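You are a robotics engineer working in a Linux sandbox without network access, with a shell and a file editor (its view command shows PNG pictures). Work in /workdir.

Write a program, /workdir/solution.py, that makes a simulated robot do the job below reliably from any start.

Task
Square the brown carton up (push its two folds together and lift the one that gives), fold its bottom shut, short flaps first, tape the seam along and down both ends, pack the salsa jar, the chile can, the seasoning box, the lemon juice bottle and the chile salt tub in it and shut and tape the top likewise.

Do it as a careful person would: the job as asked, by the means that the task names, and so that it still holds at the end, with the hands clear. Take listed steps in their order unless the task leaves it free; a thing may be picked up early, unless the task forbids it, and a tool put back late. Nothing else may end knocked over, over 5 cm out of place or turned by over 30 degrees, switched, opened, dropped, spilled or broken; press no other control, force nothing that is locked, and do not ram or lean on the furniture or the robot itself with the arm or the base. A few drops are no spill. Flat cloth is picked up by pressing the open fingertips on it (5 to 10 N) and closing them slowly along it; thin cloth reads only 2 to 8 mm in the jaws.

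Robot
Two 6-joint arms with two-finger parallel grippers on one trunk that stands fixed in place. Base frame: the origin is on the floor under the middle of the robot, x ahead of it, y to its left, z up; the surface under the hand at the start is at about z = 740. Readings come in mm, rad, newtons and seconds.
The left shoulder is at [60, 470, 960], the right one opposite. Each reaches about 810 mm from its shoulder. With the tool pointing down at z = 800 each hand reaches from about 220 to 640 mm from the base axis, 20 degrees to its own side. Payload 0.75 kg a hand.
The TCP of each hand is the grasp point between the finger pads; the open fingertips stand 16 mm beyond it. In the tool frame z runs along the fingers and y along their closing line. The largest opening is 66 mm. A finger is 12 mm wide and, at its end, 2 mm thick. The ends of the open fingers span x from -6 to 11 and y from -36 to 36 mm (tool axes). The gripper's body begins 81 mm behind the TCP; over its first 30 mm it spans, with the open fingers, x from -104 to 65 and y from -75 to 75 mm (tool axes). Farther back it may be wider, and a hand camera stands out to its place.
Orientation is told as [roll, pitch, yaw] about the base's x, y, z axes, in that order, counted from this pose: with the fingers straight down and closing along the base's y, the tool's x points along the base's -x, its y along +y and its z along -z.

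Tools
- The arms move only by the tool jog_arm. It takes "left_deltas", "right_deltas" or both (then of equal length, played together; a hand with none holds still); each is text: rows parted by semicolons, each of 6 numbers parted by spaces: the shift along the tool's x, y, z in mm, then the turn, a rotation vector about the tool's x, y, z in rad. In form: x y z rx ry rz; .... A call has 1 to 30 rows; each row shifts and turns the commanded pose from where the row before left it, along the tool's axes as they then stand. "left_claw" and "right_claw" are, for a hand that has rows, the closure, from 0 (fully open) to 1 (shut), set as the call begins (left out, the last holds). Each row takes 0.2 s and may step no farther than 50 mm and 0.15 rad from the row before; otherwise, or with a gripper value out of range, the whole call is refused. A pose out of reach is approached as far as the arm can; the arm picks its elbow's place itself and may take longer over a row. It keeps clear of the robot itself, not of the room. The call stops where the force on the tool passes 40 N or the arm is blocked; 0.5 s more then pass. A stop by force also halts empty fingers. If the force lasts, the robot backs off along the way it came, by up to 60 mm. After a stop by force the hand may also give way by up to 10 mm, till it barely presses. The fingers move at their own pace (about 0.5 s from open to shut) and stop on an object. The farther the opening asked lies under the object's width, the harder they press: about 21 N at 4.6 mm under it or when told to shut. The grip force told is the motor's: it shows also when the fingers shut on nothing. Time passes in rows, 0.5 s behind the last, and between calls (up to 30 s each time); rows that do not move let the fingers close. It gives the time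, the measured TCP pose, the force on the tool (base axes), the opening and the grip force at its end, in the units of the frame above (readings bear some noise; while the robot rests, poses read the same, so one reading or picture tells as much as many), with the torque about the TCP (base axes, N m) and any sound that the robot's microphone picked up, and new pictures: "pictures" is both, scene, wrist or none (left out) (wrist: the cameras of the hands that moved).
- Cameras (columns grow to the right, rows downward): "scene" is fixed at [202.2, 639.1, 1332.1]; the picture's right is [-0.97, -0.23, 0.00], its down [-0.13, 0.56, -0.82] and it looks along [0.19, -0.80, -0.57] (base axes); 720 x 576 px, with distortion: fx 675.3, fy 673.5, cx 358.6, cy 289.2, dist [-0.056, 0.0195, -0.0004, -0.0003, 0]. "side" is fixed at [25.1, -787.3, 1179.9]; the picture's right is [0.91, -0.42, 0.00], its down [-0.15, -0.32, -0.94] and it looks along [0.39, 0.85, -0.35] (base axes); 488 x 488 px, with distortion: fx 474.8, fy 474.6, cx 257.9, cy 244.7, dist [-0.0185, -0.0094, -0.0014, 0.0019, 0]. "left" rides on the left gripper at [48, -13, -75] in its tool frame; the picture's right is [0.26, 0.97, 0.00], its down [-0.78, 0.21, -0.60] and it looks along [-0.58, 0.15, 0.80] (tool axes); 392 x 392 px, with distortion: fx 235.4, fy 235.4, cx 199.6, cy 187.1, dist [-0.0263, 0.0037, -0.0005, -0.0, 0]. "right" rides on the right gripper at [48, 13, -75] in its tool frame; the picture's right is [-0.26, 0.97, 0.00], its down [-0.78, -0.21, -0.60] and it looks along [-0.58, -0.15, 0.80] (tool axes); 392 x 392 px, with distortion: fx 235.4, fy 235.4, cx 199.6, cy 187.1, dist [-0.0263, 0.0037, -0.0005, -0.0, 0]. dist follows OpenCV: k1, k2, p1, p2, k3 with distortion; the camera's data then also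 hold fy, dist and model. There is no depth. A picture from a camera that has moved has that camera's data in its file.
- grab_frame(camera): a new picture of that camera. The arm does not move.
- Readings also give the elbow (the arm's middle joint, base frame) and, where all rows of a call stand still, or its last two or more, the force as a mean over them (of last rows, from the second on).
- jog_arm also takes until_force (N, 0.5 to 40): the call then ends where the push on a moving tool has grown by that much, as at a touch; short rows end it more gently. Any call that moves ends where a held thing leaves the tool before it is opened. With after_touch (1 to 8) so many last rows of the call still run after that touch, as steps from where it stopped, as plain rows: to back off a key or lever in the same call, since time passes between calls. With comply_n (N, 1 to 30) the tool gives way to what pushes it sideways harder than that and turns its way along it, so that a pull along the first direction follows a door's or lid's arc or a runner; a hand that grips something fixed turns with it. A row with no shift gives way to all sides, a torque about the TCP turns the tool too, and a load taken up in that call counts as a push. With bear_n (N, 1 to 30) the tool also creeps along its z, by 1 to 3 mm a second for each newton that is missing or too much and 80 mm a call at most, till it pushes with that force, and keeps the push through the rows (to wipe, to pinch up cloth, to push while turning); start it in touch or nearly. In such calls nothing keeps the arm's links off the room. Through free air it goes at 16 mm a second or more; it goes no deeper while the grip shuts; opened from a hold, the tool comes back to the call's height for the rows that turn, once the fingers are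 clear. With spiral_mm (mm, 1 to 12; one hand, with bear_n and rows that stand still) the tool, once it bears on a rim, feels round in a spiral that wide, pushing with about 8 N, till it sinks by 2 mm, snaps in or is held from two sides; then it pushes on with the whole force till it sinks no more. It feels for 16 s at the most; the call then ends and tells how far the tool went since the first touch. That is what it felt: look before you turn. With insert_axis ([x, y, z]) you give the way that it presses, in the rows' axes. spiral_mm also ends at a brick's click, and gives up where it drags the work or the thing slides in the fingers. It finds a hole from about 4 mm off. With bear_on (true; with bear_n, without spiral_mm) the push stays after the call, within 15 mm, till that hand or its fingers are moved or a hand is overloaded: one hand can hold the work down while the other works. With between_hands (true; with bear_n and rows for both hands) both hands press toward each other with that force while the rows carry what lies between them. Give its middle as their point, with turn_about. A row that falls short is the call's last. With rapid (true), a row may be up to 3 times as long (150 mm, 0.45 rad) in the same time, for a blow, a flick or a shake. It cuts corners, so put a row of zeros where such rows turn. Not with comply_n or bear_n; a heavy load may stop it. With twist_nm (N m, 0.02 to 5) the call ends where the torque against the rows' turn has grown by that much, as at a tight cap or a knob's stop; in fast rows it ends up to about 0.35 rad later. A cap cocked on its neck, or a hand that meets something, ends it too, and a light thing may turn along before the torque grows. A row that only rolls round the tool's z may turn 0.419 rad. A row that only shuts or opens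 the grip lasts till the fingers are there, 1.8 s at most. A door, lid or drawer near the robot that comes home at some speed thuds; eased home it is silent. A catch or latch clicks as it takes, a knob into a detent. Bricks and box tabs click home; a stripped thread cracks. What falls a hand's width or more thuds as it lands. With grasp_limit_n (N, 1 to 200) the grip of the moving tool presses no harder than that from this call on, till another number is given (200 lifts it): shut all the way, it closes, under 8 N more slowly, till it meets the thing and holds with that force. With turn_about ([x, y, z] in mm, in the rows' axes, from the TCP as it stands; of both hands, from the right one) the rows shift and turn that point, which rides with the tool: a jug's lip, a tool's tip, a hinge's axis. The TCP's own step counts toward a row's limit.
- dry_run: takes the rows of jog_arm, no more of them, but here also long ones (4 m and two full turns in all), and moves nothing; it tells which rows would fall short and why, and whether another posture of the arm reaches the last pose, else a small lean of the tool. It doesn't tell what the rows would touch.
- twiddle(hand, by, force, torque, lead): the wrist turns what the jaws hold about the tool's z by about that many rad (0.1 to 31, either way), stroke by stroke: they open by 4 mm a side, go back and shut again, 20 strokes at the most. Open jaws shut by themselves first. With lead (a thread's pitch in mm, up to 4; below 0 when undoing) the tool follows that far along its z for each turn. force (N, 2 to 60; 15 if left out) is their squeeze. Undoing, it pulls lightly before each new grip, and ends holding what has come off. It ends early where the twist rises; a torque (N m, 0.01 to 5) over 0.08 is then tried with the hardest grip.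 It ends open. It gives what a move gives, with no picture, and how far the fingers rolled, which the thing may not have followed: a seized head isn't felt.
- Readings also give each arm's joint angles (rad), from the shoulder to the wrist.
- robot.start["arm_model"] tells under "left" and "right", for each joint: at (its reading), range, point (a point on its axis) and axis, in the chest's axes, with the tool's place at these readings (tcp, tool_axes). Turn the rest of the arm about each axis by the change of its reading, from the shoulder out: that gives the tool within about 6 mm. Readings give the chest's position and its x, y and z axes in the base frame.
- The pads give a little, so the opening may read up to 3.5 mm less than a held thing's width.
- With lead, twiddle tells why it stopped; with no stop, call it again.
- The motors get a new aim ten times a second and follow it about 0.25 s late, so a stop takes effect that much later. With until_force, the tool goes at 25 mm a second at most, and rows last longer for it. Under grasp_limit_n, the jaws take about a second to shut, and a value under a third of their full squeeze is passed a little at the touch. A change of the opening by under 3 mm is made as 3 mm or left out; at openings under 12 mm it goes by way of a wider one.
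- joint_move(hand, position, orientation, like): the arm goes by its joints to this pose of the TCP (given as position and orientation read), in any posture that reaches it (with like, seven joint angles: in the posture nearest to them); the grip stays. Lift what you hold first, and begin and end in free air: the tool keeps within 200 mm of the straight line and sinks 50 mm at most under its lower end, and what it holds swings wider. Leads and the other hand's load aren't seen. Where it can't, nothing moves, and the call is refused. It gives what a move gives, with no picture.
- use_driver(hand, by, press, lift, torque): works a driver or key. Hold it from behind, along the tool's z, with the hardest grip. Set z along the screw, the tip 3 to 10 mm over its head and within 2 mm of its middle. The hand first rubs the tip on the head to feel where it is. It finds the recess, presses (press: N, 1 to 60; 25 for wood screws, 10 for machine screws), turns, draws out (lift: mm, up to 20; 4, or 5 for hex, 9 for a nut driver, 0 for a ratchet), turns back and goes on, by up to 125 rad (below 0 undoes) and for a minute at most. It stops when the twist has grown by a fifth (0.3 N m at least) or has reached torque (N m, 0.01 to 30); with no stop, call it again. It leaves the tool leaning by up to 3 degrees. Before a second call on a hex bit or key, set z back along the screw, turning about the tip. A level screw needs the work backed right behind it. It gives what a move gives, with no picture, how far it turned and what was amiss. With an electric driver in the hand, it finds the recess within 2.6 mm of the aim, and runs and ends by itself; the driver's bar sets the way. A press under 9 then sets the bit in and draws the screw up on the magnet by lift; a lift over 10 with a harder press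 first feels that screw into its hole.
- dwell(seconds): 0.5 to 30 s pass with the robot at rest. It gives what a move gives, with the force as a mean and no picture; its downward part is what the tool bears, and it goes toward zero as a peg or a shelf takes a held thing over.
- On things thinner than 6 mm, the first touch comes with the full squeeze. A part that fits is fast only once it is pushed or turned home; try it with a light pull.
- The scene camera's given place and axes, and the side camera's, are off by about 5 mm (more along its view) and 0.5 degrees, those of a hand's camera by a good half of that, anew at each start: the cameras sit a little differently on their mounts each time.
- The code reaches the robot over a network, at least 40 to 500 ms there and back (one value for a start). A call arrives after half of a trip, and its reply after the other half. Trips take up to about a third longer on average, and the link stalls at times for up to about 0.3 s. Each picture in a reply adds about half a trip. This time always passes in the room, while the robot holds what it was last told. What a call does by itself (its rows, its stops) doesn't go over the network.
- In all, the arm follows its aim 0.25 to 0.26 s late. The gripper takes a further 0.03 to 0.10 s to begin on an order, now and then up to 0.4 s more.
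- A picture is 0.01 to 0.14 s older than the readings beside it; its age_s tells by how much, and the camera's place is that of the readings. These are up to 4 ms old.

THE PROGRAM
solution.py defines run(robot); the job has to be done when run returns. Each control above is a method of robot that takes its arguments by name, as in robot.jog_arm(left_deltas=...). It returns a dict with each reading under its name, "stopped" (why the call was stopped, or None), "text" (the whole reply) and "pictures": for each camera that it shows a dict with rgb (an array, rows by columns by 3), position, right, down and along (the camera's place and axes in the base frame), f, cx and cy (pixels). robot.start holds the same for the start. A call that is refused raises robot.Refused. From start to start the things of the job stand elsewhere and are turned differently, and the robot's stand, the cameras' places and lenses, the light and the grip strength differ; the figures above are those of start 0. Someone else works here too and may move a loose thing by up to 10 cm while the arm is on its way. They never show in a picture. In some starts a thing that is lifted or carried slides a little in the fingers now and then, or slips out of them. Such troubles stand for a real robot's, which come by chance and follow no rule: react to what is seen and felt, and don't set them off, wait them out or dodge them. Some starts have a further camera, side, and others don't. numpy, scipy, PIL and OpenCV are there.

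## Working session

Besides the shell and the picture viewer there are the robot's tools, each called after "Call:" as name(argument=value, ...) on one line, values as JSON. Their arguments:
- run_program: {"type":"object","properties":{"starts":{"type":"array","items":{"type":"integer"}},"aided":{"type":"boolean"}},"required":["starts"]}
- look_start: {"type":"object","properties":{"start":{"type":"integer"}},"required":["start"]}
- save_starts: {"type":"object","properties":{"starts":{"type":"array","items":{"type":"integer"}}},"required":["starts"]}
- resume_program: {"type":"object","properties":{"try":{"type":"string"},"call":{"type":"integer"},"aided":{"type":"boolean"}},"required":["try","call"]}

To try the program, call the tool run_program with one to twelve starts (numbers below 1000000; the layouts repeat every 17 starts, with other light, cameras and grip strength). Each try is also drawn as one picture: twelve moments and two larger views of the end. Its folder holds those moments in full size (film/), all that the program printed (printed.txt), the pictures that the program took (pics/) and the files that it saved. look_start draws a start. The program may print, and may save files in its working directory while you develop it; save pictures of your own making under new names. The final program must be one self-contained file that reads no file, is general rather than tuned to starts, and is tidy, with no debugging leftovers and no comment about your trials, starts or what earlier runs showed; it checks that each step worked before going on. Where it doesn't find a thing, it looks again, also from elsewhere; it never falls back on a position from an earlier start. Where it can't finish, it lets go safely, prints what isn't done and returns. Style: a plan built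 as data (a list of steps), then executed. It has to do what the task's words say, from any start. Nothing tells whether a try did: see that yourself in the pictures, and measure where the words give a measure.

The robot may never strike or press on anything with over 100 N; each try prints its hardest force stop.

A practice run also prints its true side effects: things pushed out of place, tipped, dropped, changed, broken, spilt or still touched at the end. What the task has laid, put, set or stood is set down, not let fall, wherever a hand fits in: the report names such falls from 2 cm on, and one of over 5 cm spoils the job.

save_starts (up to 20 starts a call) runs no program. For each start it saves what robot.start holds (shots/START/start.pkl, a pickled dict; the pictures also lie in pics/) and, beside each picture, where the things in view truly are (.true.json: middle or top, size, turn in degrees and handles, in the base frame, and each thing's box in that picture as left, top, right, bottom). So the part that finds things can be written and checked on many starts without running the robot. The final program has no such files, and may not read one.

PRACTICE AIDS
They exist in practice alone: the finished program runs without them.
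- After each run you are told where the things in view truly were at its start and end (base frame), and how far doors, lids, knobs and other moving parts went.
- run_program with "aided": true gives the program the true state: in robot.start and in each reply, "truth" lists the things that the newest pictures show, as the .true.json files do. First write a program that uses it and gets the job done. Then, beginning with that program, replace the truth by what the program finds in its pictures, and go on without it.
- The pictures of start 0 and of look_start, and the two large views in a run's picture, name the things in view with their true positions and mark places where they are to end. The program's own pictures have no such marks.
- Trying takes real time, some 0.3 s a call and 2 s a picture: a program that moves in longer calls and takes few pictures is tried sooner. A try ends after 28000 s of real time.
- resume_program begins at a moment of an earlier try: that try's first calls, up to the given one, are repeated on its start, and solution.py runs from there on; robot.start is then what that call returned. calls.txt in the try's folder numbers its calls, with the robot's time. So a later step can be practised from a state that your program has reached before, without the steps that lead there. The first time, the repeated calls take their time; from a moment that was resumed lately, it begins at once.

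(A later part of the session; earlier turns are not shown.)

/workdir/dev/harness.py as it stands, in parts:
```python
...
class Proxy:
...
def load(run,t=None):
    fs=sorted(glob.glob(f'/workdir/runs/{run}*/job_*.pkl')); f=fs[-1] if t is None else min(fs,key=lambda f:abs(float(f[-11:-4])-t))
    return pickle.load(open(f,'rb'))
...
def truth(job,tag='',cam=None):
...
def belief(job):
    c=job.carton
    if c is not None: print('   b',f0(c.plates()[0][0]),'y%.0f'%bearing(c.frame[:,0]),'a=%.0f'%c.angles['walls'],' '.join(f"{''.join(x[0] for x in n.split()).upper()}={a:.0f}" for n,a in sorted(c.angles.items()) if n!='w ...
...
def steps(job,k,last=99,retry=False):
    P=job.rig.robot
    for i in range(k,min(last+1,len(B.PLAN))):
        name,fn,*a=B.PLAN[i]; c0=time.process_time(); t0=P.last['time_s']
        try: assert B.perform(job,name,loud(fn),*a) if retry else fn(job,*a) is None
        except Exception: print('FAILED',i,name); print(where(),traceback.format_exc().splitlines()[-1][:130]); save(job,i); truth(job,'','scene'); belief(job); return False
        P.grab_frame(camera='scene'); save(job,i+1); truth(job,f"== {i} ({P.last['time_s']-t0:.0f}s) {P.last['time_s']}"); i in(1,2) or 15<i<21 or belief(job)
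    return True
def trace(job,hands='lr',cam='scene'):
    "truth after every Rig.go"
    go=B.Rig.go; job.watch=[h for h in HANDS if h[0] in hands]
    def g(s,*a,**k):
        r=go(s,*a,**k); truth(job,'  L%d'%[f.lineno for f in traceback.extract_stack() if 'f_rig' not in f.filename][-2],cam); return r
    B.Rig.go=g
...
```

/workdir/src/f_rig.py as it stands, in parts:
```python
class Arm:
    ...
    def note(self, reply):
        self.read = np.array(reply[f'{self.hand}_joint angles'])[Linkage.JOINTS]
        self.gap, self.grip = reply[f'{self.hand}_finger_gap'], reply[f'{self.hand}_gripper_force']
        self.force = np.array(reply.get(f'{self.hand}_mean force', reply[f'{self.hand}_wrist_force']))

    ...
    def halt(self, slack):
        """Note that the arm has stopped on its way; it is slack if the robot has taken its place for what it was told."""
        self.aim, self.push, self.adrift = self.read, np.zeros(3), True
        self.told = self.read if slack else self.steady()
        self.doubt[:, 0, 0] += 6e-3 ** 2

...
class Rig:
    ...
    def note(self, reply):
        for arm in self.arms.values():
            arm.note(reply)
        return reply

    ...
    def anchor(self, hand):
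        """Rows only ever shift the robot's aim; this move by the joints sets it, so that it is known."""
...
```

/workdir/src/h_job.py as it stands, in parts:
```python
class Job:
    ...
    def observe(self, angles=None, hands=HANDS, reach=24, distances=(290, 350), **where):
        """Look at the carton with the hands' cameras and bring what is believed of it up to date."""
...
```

```bash
cd /workdir && sed -n '440,500p' runs/131_start47/calls.txt | cut -c1-260; cat runs/131_start49/printed.txt; ls runs/131_start49/pics | tail -3;  ls runs/131_start53/pics | tail -3;  ls runs/131_start54/pics | tail -3; cat dev/harness.py dev/full.py dev/try.py
```

```text
440 797.8 s jog_arm
441 798.8 s jog_arm
442 800.7 s jog_arm
443 802.0 s jog_arm
444 804.0 s jog_arm
445 805.7 s jog_arm
446 807.1 s jog_arm
447 808.6 s jog_arm
448 809.5 s jog_arm
449 811.0 s jog_arm
450 812.6 s jog_arm
451 814.1 s jog_arm
452 815.3 s jog_arm
453 816.3 s jog_arm
454 817.2 s jog_arm
455 820.0 s jog_arm
456 821.7 s jog_arm
457 822.0 s grab_frame
458 822.3 s grab_frame
459 827.2 s jog_arm
460 828.7 s jog_arm
461 831.3 s jog_arm
462 833.8 s jog_arm
463 836.0 s jog_arm
464 837.0 s joint_move
465 837.9 s joint_move
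466 840.9 s jog_arm
467 841.8 s joint_move
468 842.7 s joint_move
469 842.9 s grab_frame
470 843.3 s grab_frame
471 845.1 s jog_arm
472 845.3 s grab_frame
473 845.6 s grab_frame
474 856.0 s jog_arm
475 857.3 s jog_arm
476 858.3 s jog_arm
477 860.8 s jog_arm
478 863.4 s jog_arm
479 865.5 s jog_arm
480 866.4 s joint_move
481 867.4 s joint_move
482 869.9 s jog_arm
483 870.9 s joint_move
484 871.8 s joint_move
485 872.0 s grab_frame
486 872.3 s grab_frame
487 874.1 s jog_arm
488 874.4 s grab_frame
489 874.6 s grab_frame
490 885.1 s jog_arm
491 886.4 s jog_arm
492 887.3 s jog_arm
493 889.8 s jog_arm
494 890.8 s jog_arm
495 892.9 s jog_arm
496 893.9 s joint_move
497 894.8 s joint_move
498 898.2 s jog_arm
499 899.1 s joint_move
500 900.1 s joint_move
039_left.png
042_left.json
042_left.png
038_left.png
041_left.json
041_left.png
038_left.png
040_left.json
040_left.png
"""dev runner: runs PLAN steps, saves the job after each step for resumes, logs truth"""
import sys,types,pickle,glob,time,resource,traceback,os
import numpy as np
resource.setrlimit(resource.RLIMIT_CPU,(900,900))
B=types.ModuleType('built'); sys.modules['built']=B
for _f in sorted(glob.glob('/workdir/src/*.py')): exec(compile(open(_f).read(),_f,'exec'),B.__dict__)
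globals().update({k:v for k,v in B.__dict__.items() if not k.startswith('__')})
np.set_printoptions(precision=1,suppress=True,linewidth=220)
f0=lambda a:','.join('%.0f'%x for x in np.ravel(a))
class Proxy:
    def __init__(s,robot): s.robot=robot; s.start=s.last=robot.start; s.Refused=robot.Refused; s.T={}; s.fresh={}; s.log=[]
    def __getattr__(s,n):
        if n.startswith('__'): raise AttributeError(n)
        def call(**k):
            r=getattr(s.robot,n)(**k); s.last=r if 'time_s' in r else s.last
            if n=='grab_frame': s.fresh={t['name']:t for t in r.get('truth') or []}; s.T.update(s.fresh)
            if r.get('stopped'): print('  STOP',r['time_s'],r['stopped'][:150])
            for l in r.get('text','').split('\n'):
                if ('heard' in l and l.replace('rip','').replace('snap','').strip(' ,')!='heard:') or 'short' in l: print('  ',r['time_s'],l[:150])
            s.log.append((n,k,{a:b for a,b in r.items() if a not in('pictures','text')})); return r
        return call
SEEN=[]; _pic=B.Rig.picture
def _keep(s,camera): p=_pic(s,camera); p.time=s.robot.last['time_s']; p.truth=dict(s.robot.fresh); p.pose=s.calibration.camera(p); SEEN.append(p); return p
B.Rig.picture=_keep
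def key(r): return np.r_[r['time_s']/1.5,np.r_[r['left_joint angles'],r['right_joint angles']]/.01]
def save(job,k):
    P=job.rig.robot; job.rig.robot=None
    if type(P.robot).__name__!='Fake':
        pickle.dump((job,k,P.T),open('job_%07.1f.pkl'%P.last['time_s'],'wb')); np.save('job_%07.1f.npy'%P.last['time_s'],key(P.last)); pickle.dump(P.log,open('log.pkl','wb')); pickle.dump(SEEN,open('seen_%07.1f.pkl'%P.last['time_s'],'wb')); SEEN.clear()
    job.rig.robot=P
B.Picture.__getstate__=lambda s:{k:v for k,v in s.__dict__.items() if k!='tones'}
def _set(s,d):
    s.__dict__.update(d); l=np.log(cv2.GaussianBlur(s.rgb.astype(np.float32),(0,0),0.8)+10); s.tones=np.dstack([l.mean(-1),l[...,0]-l[...,1],l[...,1]-l[...,2]])
B.Picture.__setstate__=_set
def load(run,t=None):
    fs=sorted(glob.glob(f'/workdir/runs/{run}*/job_*.pkl')); f=fs[-1] if t is None else min(fs,key=lambda f:abs(float(f[-11:-4])-t))
    return pickle.load(open(f,'rb'))
B.Thing.upset=(np.zeros(3),np.eye(3)); B.Arm.adrift=False; B.Arm.cargo=[]; B.Arm.point=np.zeros(3)
def begin(robot):
    P=Proxy(robot)
    if 'job' in vars(robot): job,k,P.T=robot.job
    elif robot.start['time_s']==0: return B.Job(P),0
    else:
        d,f=min((np.abs(np.load(f)-key(robot.start)).max(),f) for f in sorted(glob.glob('/workdir/runs/*/job_*.npy'))[::-1]); print('state',f[14:],'%.1f'%d); assert d<2
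        job,k,P.T=pickle.load(open(f[:-3]+'pkl','rb'))
    for t in B.groceries(): g=job.groceries[t.name]; g.grip,g.depth,g.parts,g.squeeze=t.grip,t.depth,t.parts,t.squeeze; job.gun.squeeze=200
    job.rig.robot=P; job.rig.note(robot.start); job.__dict__.setdefault('taped_end',0); job.__dict__.setdefault('strip_unchecked',False); return job,k
def truth(job,tag='',cam=None):
    P=job.rig.robot
    if cam: P.grab_frame(camera=cam)
    T=P.fresh; c=T.get('brown carton'); o=f"{tag} t={P.last['time_s']:.0f} "
    if c: o+=f"C {f0(c['centre'])} y{c['yaw']:.0f} t{c['tilt']} "
    w=[180-t['now'] if 'back' in n else t['now'] for n,t in T.items() if n.endswith('wall')]
    if w: o+='a=%.0f'%w[0]
    o+=''.join(f" {''.join(x[0] for x in n.split()[2:4]).upper()}={t['now']:.0f}" for n,t in sorted(T.items()) if 'flap' in n and abs(t['now'])>2.5 and not('bottom' in n and c and c['centre'][2]<815 and t['now']>85))
    if c and c['centre'][2]>785 and c['centre'][2]<815:
        for n in job.groceries:
            t=T.get(n)
            if t and norm(level(np.array(t['centre'])-c['centre']))<150: o+=f" {n.split()[-1]} {f0(t['centre'])}"+(f" t{t['tilt']}" if t.get('tilt',0)>2 else '')
    for h in getattr(job,'watch',()):
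        a=job.arms[h]
        if a.pose[0][2]<1010: o+=f" |{h[0]} tip {f0(a.tip())} d{f0(a.target[0]-a.pose[0])} F{f0(a.force)} g{a.gap:.0f}"
    print(o)
def belief(job):
    c=job.carton
    if c is not None: print('   b',f0(c.plates()[0][0]),'y%.0f'%bearing(c.frame[:,0]),'a=%.0f'%c.angles['walls'],' '.join(f"{''.join(x[0] for x in n.split()).upper()}={a:.0f}" for n,a in sorted(c.angles.items()) if n!='walls' and abs(a)>2.5 and not('bottom' in n and c.frame[2,1]>.5)))
def where(): return ''.join(l[:150].strip()+' / ' for l in traceback.format_exc().splitlines()[3:] if l.strip().startswith('File') and 'a_math' not in l).replace('File "/workdir/src/','').replace('", line ',':').replace('.py','')
def loud(fn):
    def f(job,*a):
        try: fn(job,*a)
        except Exception: print('  !!',where()); truth(job,'  !!','scene'); belief(job); raise
    return f
_acc=B.Job.accept
def _accept(s,fit):
    ok=_acc(s,fit); P=s.rig.robot
    if type(P.robot).__name__!='Fake' and (not ok or fit.score()<.5): print(f"  fit t={P.last['time_s']:.0f} {fit.score():.2f} n{fit.counts.sum():.0f}",ok)
    return ok
B.Job.accept=_accept
_tp=B.taped
def _taped(job,p): ok=_tp(job,p); ok or print('  not taped'); return ok
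B.taped=_taped
def steps(job,k,last=99,retry=False):
    P=job.rig.robot
    for i in range(k,min(last+1,len(B.PLAN))):
        name,fn,*a=B.PLAN[i]; c0=time.process_time(); t0=P.last['time_s']
        try: assert B.perform(job,name,loud(fn),*a) if retry else fn(job,*a) is None
        except Exception: print('FAILED',i,name); print(where(),traceback.format_exc().splitlines()[-1][:130]); save(job,i); truth(job,'','scene'); belief(job); return False
        P.grab_frame(camera='scene'); save(job,i+1); truth(job,f"== {i} ({P.last['time_s']-t0:.0f}s) {P.last['time_s']}"); i in(1,2) or 15<i<21 or belief(job)
    return True
def trace(job,hands='lr',cam='scene'):
    "truth after every Rig.go"
    go=B.Rig.go; job.watch=[h for h in HANDS if h[0] in hands]
    def g(s,*a,**k):
        r=go(s,*a,**k); truth(job,'  L%d'%[f.lineno for f in traceback.extract_stack() if 'f_rig' not in f.filename][-2],cam); return r
    B.Rig.go=g
def gun_truth(job):
    P=job.rig.robot; g=P.fresh.get('red tape gun')
    if not g or not g.get('handles'): return None
    c=np.array(g['centre']); d=np.array(g['handles'][0])-c; p,R=job.arms['right'].pose
    z=-R[:,0]; e=unit(-d); z=unit(z-e*(z@e)); f=np.cross(z,e); a=np.arctan2(16.9,93.8)
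    x=e*np.cos(a)-f*np.sin(a); Rg=np.column_stack([x,np.cross(z,x),z]); return c+Rg@[141.5,-50.5,0],Rg
def gun_st(job,tag,cam='scene'):
    P=job.rig.robot; r=P.grab_frame(camera=cam); G=gun_truth(job); a=job.arms['right']; p,R=a.pose; T=P.T
    from PIL import Image; Image.fromarray(r['pictures'][cam]['rgb']).save(tag+'.png')
    Mt=(np.array(T['brown carton']['centre'])+T['brown carton back wall']['centre'])/2; ut=heading(T['brown carton']['yaw']); ut*=-np.sign(ut[1])
    M,u,v=B.standing(job.carton); o,F=job.gun.hold; d=p+R@(o+F@B.GUN_ROLLER)-M
    s=f"{tag} t={P.last['time_s']:.0f} bel {f0([d@u,d@v,d[2]-55])}"
    if G: d=G[0]-Mt; s+=f" true {f0([d@ut,d@cross(UP,ut),d[2]-55])} n{np.degrees(np.arctan2(-G[1][2,1],-G[1][2,0])):.0f}"
    s+=f" M {f0(Mt)} y{T['brown carton']['yaw']:.0f} "+' '.join(f"{t['now']:.0f}" for n,t in sorted(T.items()) if 'flap' in n and abs(t['now'])>5 and ('front' in n or 'back' in n))
    job.gerr=(G[0]-Mt)-(p+R@(o+F@B.GUN_ROLLER)-M) if G else np.zeros(3)
    print(s,'d',f0(a.target[0]-p),'F',f0(a.force),'g%.1f'%a.gap,[(n,t.get('centre'),t.get('size')) for n,t in P.fresh.items() if 'tape' in n and 'gun' not in n] or '')
_mg=B.measure_gun
def _measure(job,pics):
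    sc=_mg(job,pics)
    if sc<800 or np.abs((job.gun.seat-B.GUN_SEAT)/[14,9,12,3,7,5]).max()>1: print('  gun %.0f'%sc,f0(job.gun.seat))
    return sc
B.measure_gun=_measure
import sys,io; sys.path.insert(0,'/workdir/dev')
from harness import *
def run(robot):
    out=sys.stdout; sys.stdout=open('full.txt','w')
    try: job,k=begin(robot); steps(job,k,retry=True)
    finally:
        sys.stdout.close(); sys.stdout=out; L=open('full.txt').read().splitlines()
        print('\n'.join(l[:170] for l in L if not l.startswith(('==','   b','  gun')) and not l.endswith('True')))
        print(' '.join(l.split()[1]+':'+l.split()[2][1:-2] for l in L if l.startswith('==')))
"""kinematic dry run of solution.py from a saved job: python3 dev/try.py RUN [TIME]"""
exec(open('/workdir/dev/fk.py').read())
sys.path.insert(0,'/workdir'); os.chdir('/tmp')
run=sys.argv[1]; J=load(run,float(sys.argv[2]) if len(sys.argv)>2 else None); n=int(glob.glob(f'/workdir/runs/{run}*')[0].split('start')[1])
import solution
B.Job.observe=lambda s,*a,**k:types.SimpleNamespace(pictures=[]); B.taped=lambda *a:True; B.Thing.find=lambda *a,**k:True; B.measure_gun=lambda *a:1999; solution.gun_st=lambda *a:0
B.Job.locate=lambda s,*a,**k:types.SimpleNamespace(score=lambda:1,counts=np.ones(1)*999,carton=s.carton)
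_j=Fake.jog_arm
def jog(s,**k):
    g={h:s.r[h+'_finger_gap'] for h in HANDS}; _j(s,**k); job=J[0]
    for h in HANDS:
        if k.get(h+'_claw')==1:
            a=job.arms[h]
            if a.cargo or k.get('grasp_limit_n') in(13,15,200): s.r[h+'_finger_gap']=g[h]
            for t in [job.gun,*job.groceries.values()]:
                if t.name in job.rig.things and min(b.distance(a.target[0]) for b in t.blocks())<6: s.r[h+'_finger_gap']=t.grip
    return dict(s.r)
Fake.jog_arm=jog
solution.run(Fake(n,J))
```

```bash
cd /workdir && cat src/b_kin.py; cat dev/fk.py
```

```text
class Linkage:
    """Geometry of one arm: waist, shoulder, elbow, forearm roll, wrist pitch and wrist roll."""
    UPPER = np.array([59.55, 0.0, 300.0])
    FORE = 300.0
    HAND = 199.8
    FLANGE = np.array([[0.0, 0.0, 1.0], [0.0, 1.0, 0.0], [-1.0, 0.0, 0.0]])
    JOINTS = [0, 1, 3, 4, 5, 6]

    def __init__(self, hand, start):
        model = start['arm_model'][hand]
        self.side = SIDE[hand]
        self.shoulder = np.array(model['point'][1]) + np.round(start['chest position'])
        self.limits = np.array(model['range'])[self.JOINTS]

    def links(self, q):
        """Elbow, wrist, TCP and tool axes."""
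        upper = about(2, self.side * q[0]) @ about(1, q[1])
        elbow = self.shoulder + upper @ self.UPPER
        fore = upper @ about(1, q[2] - np.pi / 2)
        wrist = elbow + fore[:, 0] * self.FORE
        tool = fore @ about(0, self.side * q[3]) @ about(1, q[4]) @ about(0, self.side * q[5]) @ self.FLANGE
        return elbow, wrist, wrist + tool[:, 2] * self.HAND, tool

    def pose(self, q):
        return self.links(q)[2:]

    def postures(self, pose):
        """The joint angles that give a pose, whatever the limits: none, or one for each way of the wrist."""
        w = pose[0] - self.HAND * pose[1][:, 2] - self.shoulder
        span, upper = norm(w), norm(self.UPPER)
        if not 120 < span < upper + self.FORE - 0.5:
            return []
        slope = np.arctan2(np.hypot(w[0], w[1]), w[2])
        first = slope - np.arccos((upper ** 2 + span ** 2 - self.FORE ** 2) / (2 * upper * span))
        second = slope + np.arccos((self.FORE ** 2 + span ** 2 - upper ** 2) / (2 * self.FORE * span))
        waist, lift = np.arctan2(w[1], w[0]), first - np.arctan2(self.UPPER[0], self.UPPER[2])
        m = (about(2, waist) @ about(1, second - np.pi / 2)).T @ pose[1] @ self.FLANGE.T
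        return [np.array([self.side * waist, lift, second - lift, self.side * np.arctan2(s * m[1, 0], -s * m[2, 0]),
                          s * np.arccos(np.clip(m[0, 0], -1, 1)), self.side * np.arctan2(s * m[0, 1], s * m[0, 2])])
                for s in (1, -1)]

    def nearest(self, pose, q):
        """The joint angles for a pose that lie nearest to q, or None."""
        found = [q + wrap(other - q, 2 * np.pi) for other in self.postures(pose)]
        return min(found, key=lambda other: np.abs(other - q).sum()) if found else None

    def room(self, q):
        """How far (rad) a posture is from the limits, the stretched elbow and the straight wrist."""
        return min((q - self.limits[:, 0]).min(), (self.limits[:, 1] - q).min(), abs(q[4]), q[2] - 0.2)

    def posture(self, pose):
        """The joint angles for a pose with the wrist bent the usual way, or None."""
        found = self.postures(pose)
        return found[0] if found else None

    def jacobian(self, q, point):
        """How a point given in the tool's axes moves with each joint (mm per rad)."""
        places = [place + frame @ point for place, frame in map(self.pose, [q, *(q + np.eye(6) * 1e-5)])]
        return (np.array(places[1:]) - places[0]).T / 1e-5


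def finger_points(gap, side, backs=(0, 60, 85), across=(-1, 1)):
    """Points that span one finger, in the tool's axes."""
    return np.array([(x * min(6 + 0.38 * back, 28), side * (gap / 2 + y), 16 - back) for back in backs for x in across
                     for y in (0.1 * min(back, 60), 2 + 0.42 * min(back, 60))])


PALM = {hand: [Block((0, 0, -80.5), (22, 75, 11.5)), Block((54.5, 13 * SIDE[hand], -77.5), (10.5, 10, 11.5)),
               Block((-67, 0, -109), (45, 33, 20)), Block((0, 0, -161), (35, 32, 69))] for hand in HANDS}
PALM_POINTS = {hand: np.vstack([block.skin(16) for block in PALM[hand]]) for hand in HANDS}


def hand_points(hand, gap):
    """Points all over a hand, in the tool's axes."""
    return np.vstack([finger_points(gap, side, range(0, 85, 7), (-1, 0, 1)) for side in (-1, 1)] + [PALM_POINTS[hand]])
"""kinematic stand-in for checking reach and routes"""
import sys; sys.path.insert(0,'/workdir/dev')
from harness import *
class Fake:
    fake=1
    class Refused(Exception): pass
    def __init__(s,n,job=None):
        s.start=pickle.load(open(f'/workdir/shots/{n%17}/start.pkl','rb')); s.r=dict(s.start); s.K={h:Linkage(h,s.start) for h in HANDS}
        s.q={h:np.array(s.r[h+'_joint angles'])[Linkage.JOINTS] for h in HANDS}; s.sag=np.array([0,-15,-7,0,0,0])/1e3
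        if job:
            s.job=job; s.q={h:a.read for h,a in job[0].arms.items()}
            for h,a in job[0].arms.items(): s.r[h+'_joint angles']=list(np.insert(a.read,2,0)); s.r[h+'_finger_gap']=a.gap; a.told=a.read+s.sag
            s.start=dict(s.r)
    def jog_arm(s,**k):
        for h in HANDS:
            if h+'_deltas' in k:
                q=s.q[h]+s.sag; P=s.K[h].pose(q); rows=k[h+'_deltas'].split(';'); m=3 if k.get('rapid') else 1
                for row in rows:
                    v=np.array(row.split(),float); assert norm(v[:3])<=50*m and norm(v[3:])<=.15*m; P=shifted(P,v); q=s.K[h].nearest(P,q)
                s.q[h]=q-s.sag; s.r[h+'_joint angles']=list(np.insert(s.q[h],2,0))
                if h+'_claw' in k: s.r[h+'_finger_gap']=66*(1-k[h+'_claw'])
        s.r['time_s']+=.2*len(rows)+.7; return dict(s.r)
    def joint_move(s,**k): return dict(s.r)
    def dwell(s,seconds): s.r['time_s']+=seconds; return dict(s.r)
    def grab_frame(s,camera): s.r['time_s']+=.4; return dict(pictures=s.r['pictures'])
```

```bash
cd /workdir && grep "^== 2[123]" -A1 runs/121_start13/full.txt; ls runs/121_start13/*.pkl | tr '\n' ' '; grep -h -B1 -A3 "short" runs/125_start18/full.txt runs/125_start21/full.txt | cut -c1-300
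```

```text
== 21 (16s) 840.2 t=840 C 236,-1,795 y89 t90 a=89 LT=31 RT=36 jar 348,44,785 can 342,-47,777 box 281,1,783 bottle 266,59,789 tub 268,-59,788
   b 231,-3,797 y88 a=88 LT=31 RT=37
== 22 (29s) 869.4 t=869 C 222,1,795 y89 t90 a=89 BT=44 LT=85 RT=87 jar 334,45,785 can 329,-46,777 box 267,3,783 bottle 252,60,789 tub 255,-57,788
   b 220,-2,797 y89 a=88 BT=43 LT=85 RT=86
== 23 (23s) 892.7 t=893 C 225,5,795 y87 t90 a=89 BT=51 FT=44 LT=87 RT=88 jar 339,46,785 can 330,-45,777 box 271,5,783 bottle 257,63,789 tub 256,-54,788
   b 220,3,797 y86 a=88 BT=50 FT=44 LT=85 RT=86
runs/121_start13/job_00045.4.pkl runs/121_start13/job_00156.3.pkl runs/121_start13/job_00172.9.pkl runs/121_start13/job_00211.6.pkl runs/121_start13/job_00235.7.pkl runs/121_start13/job_00261.5.pkl runs/121_start13/job_00284.1.pkl runs/121_start13/job_00320.7.pkl runs/121_start13/job_00342.4.pkl runs/121_start13/job_00360.4.pkl runs/121_start13/job_00454.4.pkl runs/121_start13/job_00493.4.pkl runs/121_start13/job_00589.1.pkl runs/121_start13/job_00616.6.pkl runs/121_start13/job_00629.4.pkl runs/121_start13/job_00666.1.pkl runs/121_start13/job_00702.0.pkl runs/121_start13/job_00744.5.pkl runs/121_start13/job_00778.5.pkl runs/121_start13/job_00823.9.pkl runs/121_start13/job_00840.2.pkl runs/121_start13/job_00869.4.pkl runs/121_start13/job_00892.7.pkl runs/121_start13/job_00990.9.pkl runs/121_start13/job_01028.8.pkl runs/121_start13/job_01123.8.pkl runs/121_start13/log.pkl runs/121_start13/seen_00045.4.pkl runs/121_start13/seen_00156.3.pkl runs/121_start13/seen_00172.9.pkl runs/121_start13/seen_00211.6.pkl runs/121_start13/seen_00235.7.pkl runs/121_start13/seen_00261.5.pkl runs/121_start13/seen_00284.1.pkl runs/121_start13/seen_00320.7.pkl runs/121_start13/seen_00342.4.pkl runs/121_start13/seen_00360.4.pkl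 runs/121_start13/seen_00454.4.pkl runs/121_start13/seen_00493.4.pkl runs/121_start13/seen_00589.1.pkl runs/121_start13/seen_00616.6.pkl runs/121_start13/seen_00629.4.pkl runs/121_start13/seen_00666.1.pkl runs/121_start13/seen_00702.0.pkl runs/121_start13/seen_00744.5.pkl runs/121_start13/seen_00778.5.pkl runs/121_start13/seen_00823.9.pkl runs/121_start13/seen_00840.2.pkl runs/121_start13/seen_00869.4.pkl runs/121_start13/seen_00892.7.pkl runs/121_start13/seen_00990.9.pkl runs/121_start13/seen_01028.8.pkl runs/121_start13/seen_01123.8.pkl    b 217,-1,797 y89 a=88 BT=46 FT=45 LT=84 RT=86
   739.3 right hand out of reach, approached as far as the arm can: row 3 (row 3: the arm would meet the robot's body; short by 3.0 mm and 0.0 rad)
   740.1 right hand out of reach, approached as far as the arm can: row 1 (row 1: the arm would meet the robot's body; short by 8.0 mm and 0.0 rad)
  !! l_tape:235, in tape_half / k_fold:137, in centre / k_fold:110, in slide / k_fold:110, in <genexpr> / k_fold:101, in cage / f_rig:183, in go / f_rig:150, in play / 
  !! t=740 C 230,-1,795 y89 t90 a=89 BT=48 FT=42 LT=87 RT=88 jar 341,45,785 can 335,-49,777 box 282,-1,783 bottle 257,60,789 tub 263,-56,788
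   b 217,-1,797 y89 a=88 BT=46 FT=45 LT=84 RT=86
Trouble in the step "tape half of the top": a hand fell short of a pose
== 24 (107s) 841.3 t=841 C 231,9,795 y90 t90 a=89 BT=90 FT=90 LT=90 RT=90 can 336,-37,777
   b 221,8,797 y90 a=88 BT=90 FT=90 LT=91 RT=91
== 25 (35s) 876.2 t=876 C 395,-1,795 y-93 t90 a=89 BT=90 FT=90 LT=90 RT=90 can 292,51,777
--
   b 218,-1,797 y86 a=88 BT=51 FT=46 LT=84 RT=87
   889.7 right hand out of reach, approached as far as the arm can: row 4 (row 4: the arm would meet the robot's body; short by 14.0 mm and 0.0 rad)
  !! l_tape:235, in tape_half / k_fold:137, in centre / k_fold:110, in slide / k_fold:110, in <genexpr> / k_fold:100, in cage / f_rig:183, in go / f_rig:150, in play / 
  !! t=890 C 221,0,795 y86 t90 a=88 BT=52 FT=45 LT=88 RT=88 jar 334,41,785 can 329,-51,777 box 270,1,783 bottle 256,55,789 tub 252,-58,788
   b 218,-1,797 y86 a=88 BT=51 FT=46 LT=84 RT=87
Trouble in the step "tape half of the top": a hand fell short of a pose
== 24 (119s) 1002.9 t=1003 C 221,0,795 y86 t90 a=88 BT=90 FT=90 LT=90 RT=90 box 270,1,782 tub 252,-58,788
   b 219,-2,797 y86 a=88 BT=90 FT=90 LT=91 RT=91
== 25 (37s) 1040.2 t=1040 C 386,-6,795 y-96 t90 a=88 BT=90 FT=90 LT=90 RT=90 box 337,-5,782 tub 357,53,788
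```

```bash
cd /workdir && cat > solution.py <<'EOF'
import sys; sys.path.insert(0,'/workdir/dev')
from harness import *
def run(robot):
    P=Proxy(robot); job,k,P.T=load('121_start13',869.4)
    job.rig.robot=P; job.rig.note(robot.start); job.strip_unchecked=False
    for h,a in job.arms.items(): a.halt(False); job.rig.anchor(h)
    job.observe(); belief(job); truth(job,'','scene')
    trace(job)
    steps(job,23,23)
EOF
```

```text
(no output)
```

Call:
resume_program(try="131_start47", call=458, aided=true)

```text
start 47: the program ran to its end; ended at 831 s after 11 calls; force stops 0; side effects: none; picture: runs/132_start47/film.png
truly, at the start (base frame, mm): brown carton middle [293.0, 91.0, 742.0], turned -96.0 degrees; salsa jar middle [285.0, 310.0, 778.0], turned 124.0 degrees; brown carton inside top [246.0, 96.0, 813.0], turned -96.0 degrees; chile can middle [414.0, 347.0, 770.0], turned -179.0 degrees; seasoning box middle [489.0, 265.0, 779.0], turned 150.0 degrees; lemon juice bottle middle [494.0, 31.0, 782.0], turned -63.0 degrees; chile salt tub middle [511.0, -116.0, 781.0], turned -100.0 degrees; brown carton back wall middle [278.0, -48.0, 751.0], turned to 178.0 degrees (shut 90.0, open 0.0); brown carton back top flap middle [366.0, -58.0, 751.0], turned to 0.0 degrees (shut 90.0, open 0.0); brown carton right wall middle [274.0, -83.0, 744.0], turned to 2.0 degrees (shut 90.0, open 0.0); brown carton back bottom flap middle [189.0, -38.0, 751.0], turned to 0.0 degrees (shut 90.0, open 0.0); brown carton left wall middle [297.0, 126.0, 748.0], turned to 2.0 degrees (shut 90.0, open 0.0); brown carton right top flap middle [358.0, -92.0, 744.0], turned to -0.0 degrees (shut 90.0, open 0.0); brown carton front top flap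 middle [381.0, 82.0, 742.0], turned to 0.0 degrees (shut 90.0, open 0.0); brown carton right bottom flap middle [189.0, -74.0, 744.0], turned to -0.0 degrees (shut 90.0, open 0.0); brown carton front bottom flap middle [204.0, 101.0, 742.0], turned to 0.0 degrees (shut 90.0, open 0.0)
truly, at the end (base frame, mm): brown carton middle [218.0, -2.0, 795.0], turned 88.0 degrees; salsa jar middle [333.0, 43.0, 785.0], turned -9.0 degrees; brown carton inside top [289.0, -5.0, 748.0], turned 88.0 degrees; chile can middle [328.0, -51.0, 777.0], turned -41.0 degrees; seasoning box middle [266.0, 0.0, 783.0], turned 178.0 degrees; lemon juice bottle middle [255.0, 58.0, 789.0], turned 87.0 degrees; chile salt tub middle [253.0, -62.0, 788.0], turned 58.0 degrees; brown carton right wall middle [294.0, 103.0, 795.0], turned to 89.1 degrees (shut 90.0, open 0.0); brown carton right top flap middle [293.0, 68.0, 846.0], turned to 86.8 degrees (shut 90.0, open 0.0); brown carton left top flap middle [286.0, -75.0, 847.0], turned to 85.1 degrees (shut 90.0, open 0.0); brown carton left wall middle [286.0, -110.0, 795.0], turned to 89.1 degrees (shut 90.0, open 0.0); brown carton back wall middle [361.0, -5.0, 795.0], turned to 90.9 degrees (shut 90.0, open 0.0); brown carton back top flap middle [337.0, -4.0, 874.0], turned to 42.7 degrees (shut 90.0, open 0.0); brown carton front top flap middle [219.0, -2.0, 884.0], turned to 1.4 degrees (shut 90.0, open 0.0); brown carton right bottom flap middle [293.0, 68.0, 746.0], turned to 89.8 degrees (shut 90.0, open 0.0); brown carton left bottom flap middle [286.0, -75.0, 746.0], turned to 89.8 degrees (shut 90.0, open 0.0)
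truly, parts that move: brown carton back wall turns from 90 (shut) to 0 (open) degrees: 178 at the start, 45 to 178 on the way, 90.9 at the end; brown carton back top flap turns from 90 (shut) to 0 (open) degrees: 0 at the start, -3.1 to 88.8 on the way, 42.7 at the end; brown carton right wall turns from 90 (shut) to 0 (open) degrees: 2 at the start, 2 to 135 on the way, 89.1 at the end; brown carton back bottom flap turns from 90 (shut) to 0 (open) degrees: 0 at the start, -15.6 to 90.3 on the way, 90.2 at the end; brown carton left wall turns from 90 (shut) to 0 (open) degrees: 2 at the start, 2 to 135 on the way, 89.1 at the end; brown carton right top flap turns from 90 (shut) to 0 (open) degrees: -0 at the start, -49 to 95.9 on the way, 86.8 at the end; brown carton front top flap turns from 90 (shut) to 0 (open) degrees: 0 at the start, -0.2 to 1.4 on the way, 1.4 at the end; brown carton right bottom flap turns from 90 (shut) to 0 (open) degrees: -0 at the start, -0 to 164.4 on the way, 89.8 at the end
   b 216,-3,797 y88 a=88 BT=43 LT=85 RT=86
 t=825 C 218,-2,795 y88 t90 a=89 BT=43 LT=85 RT=87 jar 333,43,785 can 328,-51,777 box 266,0,783 bottle 255,58,789 tub 253,-62,788
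   830.2 right hand out of reach, approached as far as the arm can: row 3 (row 3: the arm would meet the robot's body; short by 4.0 mm and 0.0 rad)
  L100 t=830 C 218,-2,795 y88 t90 a=89 BT=43 LT=85 RT=87 jar 333,43,785 can 328,-51,777 box 266,0,783 bottle 255,58,789 tub 253,-62,788 |l tip 362,102,831 d0,0,0 F1,-1,3 g54 |r tip 214,-113,835 d0,0,0 F-0,-6,6 g54
   831.1 right hand out of reach, approached as far as the arm can: row 1 (row 1: the arm would meet the robot's body; short by 7.0 mm and 0.0 rad)
FAILED 23 fold the long top flaps
k_fold:242, in fold_long_flaps / k_fold:137, in centre / k_fold:110, in slide / k_fold:110, in <genexpr> / k_fold:101, in cage / File "/workdir/dev/harness:94, in g / f_rig:185, in go / f_rig:152, in play /  built.Trouble: a hand fell short of a pose
 t=831 C 218,-2,795 y88 t90 a=89 BT=43 LT=85 RT=87 jar 333,43,785 can 328,-51,777 box 266,0,783 bottle 255,58,789 tub 253,-62,788 |l tip 357,98,828 d0,0,0 F4,-1,4 g54 |r tip 214,-112,834 d0,0,0 F-1,-7,5 g54
   b 216,-3,797 y88 a=88 BT=43 LT=85 RT=86
```

```bash
cd /workdir && cp dev/built_v4.py solution.py; grep -n "LEDGE" src/a_math.py src/b_kin.py src/d_carton.py | head; grep -l "robot's body" runs/*/printed.txt runs/*/full.txt; cat src/a_math.py | sed -n 1,200p
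```

```text
src/a_math.py:159:TABLE_Z, LEDGE_Z = 740.0, 833.0
src/a_math.py:160:LEDGE = Block((-135, 0, 808), (300, 600, 25))
src/d_carton.py:6:LEDGE_PLATE = (LEDGE.middle[None], LEDGE.frame[None], LEDGE.half[None])
src/d_carton.py:103:        keep = picture.shows(pixels, depth) & ~hidden(points, pose[0], LEDGE_PLATE, -4.0)
runs/100_start7/printed.txt
runs/101_start7/printed.txt
runs/102_start7/printed.txt
runs/110_start5/printed.txt
runs/118_start10/printed.txt
runs/119_start12/printed.txt
runs/125_start18/printed.txt
runs/125_start21/printed.txt
runs/132_start47/printed.txt
runs/125_start18/full.txt
runs/125_start21/full.txt
import contextlib
import itertools
import re

import cv2
import numpy as np
from scipy.optimize import minimize
from scipy.spatial.transform import Rotation

UP = np.array([0.0, 0.0, 1.0])
AHEAD = np.array([1.0, 0.0, 0.0])
HANDS = ('left', 'right')
SIDE = {'left': -1, 'right': 1}
OTHER = {'left': 'right', 'right': 'left'}
TOOL_AT_REST = np.diag([-1.0, 1.0, -1.0])


class Trouble(Exception):
    """A step did not work."""


def rad(degrees):
    return np.radians(degrees)


def unit(v):
    v = np.asarray(v, float)
    return v / np.linalg.norm(v)


def norm(v):
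    return float(np.linalg.norm(v))


def cross(a, b):
    return np.array([a[1] * b[2] - a[2] * b[1], a[2] * b[0] - a[0] * b[2], a[0] * b[1] - a[1] * b[0]])


def turn(vector):
    """Rotation matrix of a rotation vector."""
    return cv2.Rodrigues(np.asarray(vector, float))[0]


def turn_of(matrix):
    """Rotation vector of a rotation matrix."""
    return Rotation.from_matrix(matrix).as_rotvec()


def about(axis, angle):
    """Rotation matrix about the x, y or z axis (0, 1, 2)."""
    c, s = np.cos(angle), np.sin(angle)
    i, j = (axis + 1) % 3, (axis + 2) % 3
    m = np.eye(3)
    m[i, i], m[i, j], m[j, i], m[j, j] = c, -s, s, c
    return m


def heading(degrees):
    return np.array([np.cos(rad(degrees)), np.sin(rad(degrees)), 0.0])


def mix(a, b, degrees):
    """The direction that lies so many degrees from a toward b."""
    return np.cos(rad(degrees)) * np.asarray(a) + np.sin(rad(degrees)) * np.asarray(b)


def wrap(degrees, period=360):
    return (degrees + period / 2) % period - period / 2


def axes(z, x=None, y=None):
    """Axes with this z, and with x or y as near to the given one as can be."""
    z = unit(z)
    if x is None:
        x = cross(y, z)
    x = unit(x - z * np.dot(x, z))
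    return np.column_stack([x, cross(z, x), z])


def line(a, b, step=30.0, swing=0.1, count=None):
    """Poses from a (left out) to b, evenly spaced."""
    w = turn_of(a[1].T @ b[1])
    count = count or max(1, int(np.ceil(max(norm(b[0] - a[0]) / step, norm(w) / swing))))
    return [(a[0] + (b[0] - a[0]) * k / count, a[1] @ turn(w * k / count)) for k in range(1, count + 1)]


def shifted(pose, change):
    """A pose moved along and turned about its own axes."""
    return pose[0] + pose[1] @ change[:3], pose[1] @ turn(change[3:])


def raised(pose, by):
    return pose[0] + np.asarray(by) * (UP if np.isscalar(by) else 1), pose[1]


def backed(pose, by):
    """A tool's pose drawn back along its fingers."""
    return pose[0] - by * pose[1][:, 2], pose[1]


def tip_at(point, frame, side=0.0):
    """The tool's pose that brings the fingertips, or the tip that lies so far along the tool's y, to a point."""
    return point - frame @ [0.0, side, 16.0], frame


def level(v):
    return np.array([v[0], v[1], 0.0])


def bearing(v):
    return float(np.degrees(np.arctan2(v[1], v[0])))


def ramp(values, zero, one):
    return np.clip((values - zero) / (one - zero), 0, 1)


def require(condition, trouble):
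    if not condition:
        raise Trouble(trouble)


class Block:
    """A box whose upright edges may be rounded, up to a cylinder."""

    def __init__(self, middle, half, frame=np.eye(3), rounding=0.0):
        self.middle, self.half = np.array(middle, float), np.array(half, float)
        self.frame, self.rounding = frame, rounding

    def distance(self, points):
        d = np.abs((points - self.middle) @ self.frame) - self.half
        x, y = d[..., 0] + self.rounding, d[..., 1] + self.rounding
        flat = np.hypot(np.maximum(x, 0), np.maximum(y, 0)) + np.minimum(np.maximum(x, y), 0) - self.rounding
        return np.hypot(np.maximum(flat, 0), np.maximum(d[..., 2], 0)) + np.minimum(np.maximum(flat, d[..., 2]), 0)

    def moved(self, place, frame):
        return Block(place + frame @ self.middle, self.half, frame @ self.frame, self.rounding)

    def corners(self):
        return self.middle + (np.array(list(itertools.product((-1, 1), repeat=3))) * self.half) @ self.frame.T

    def skin(self, spacing):
        """Points all over the box's faces."""
        grid = np.array(list(itertools.product(*[np.linspace(-1, 1, int(2 * h / spacing) + 2) for h in self.half])))
        return self.middle + (grid[np.abs(grid).max(1) == 1] * self.half) @ self.frame.T


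def least_distance(points, blocks, least=100.0):
    """The least distance between some points and some blocks, if it is under a bound; else that bound."""
    low, high = points.min(0), points.max(0)
    for block in blocks:
        extent = np.abs(block.frame) @ block.half + max(least, 0)
        if (block.middle - extent < high).all() and (block.middle + extent > low).all():
            near = points[(np.abs(points - block.middle) < extent).all(1)]
            least = min(least, block.distance(near).min()) if len(near) else least
    return least


TABLE_Z, LEDGE_Z = 740.0, 833.0
LEDGE = Block((-135, 0, 808), (300, 600, 25))
```

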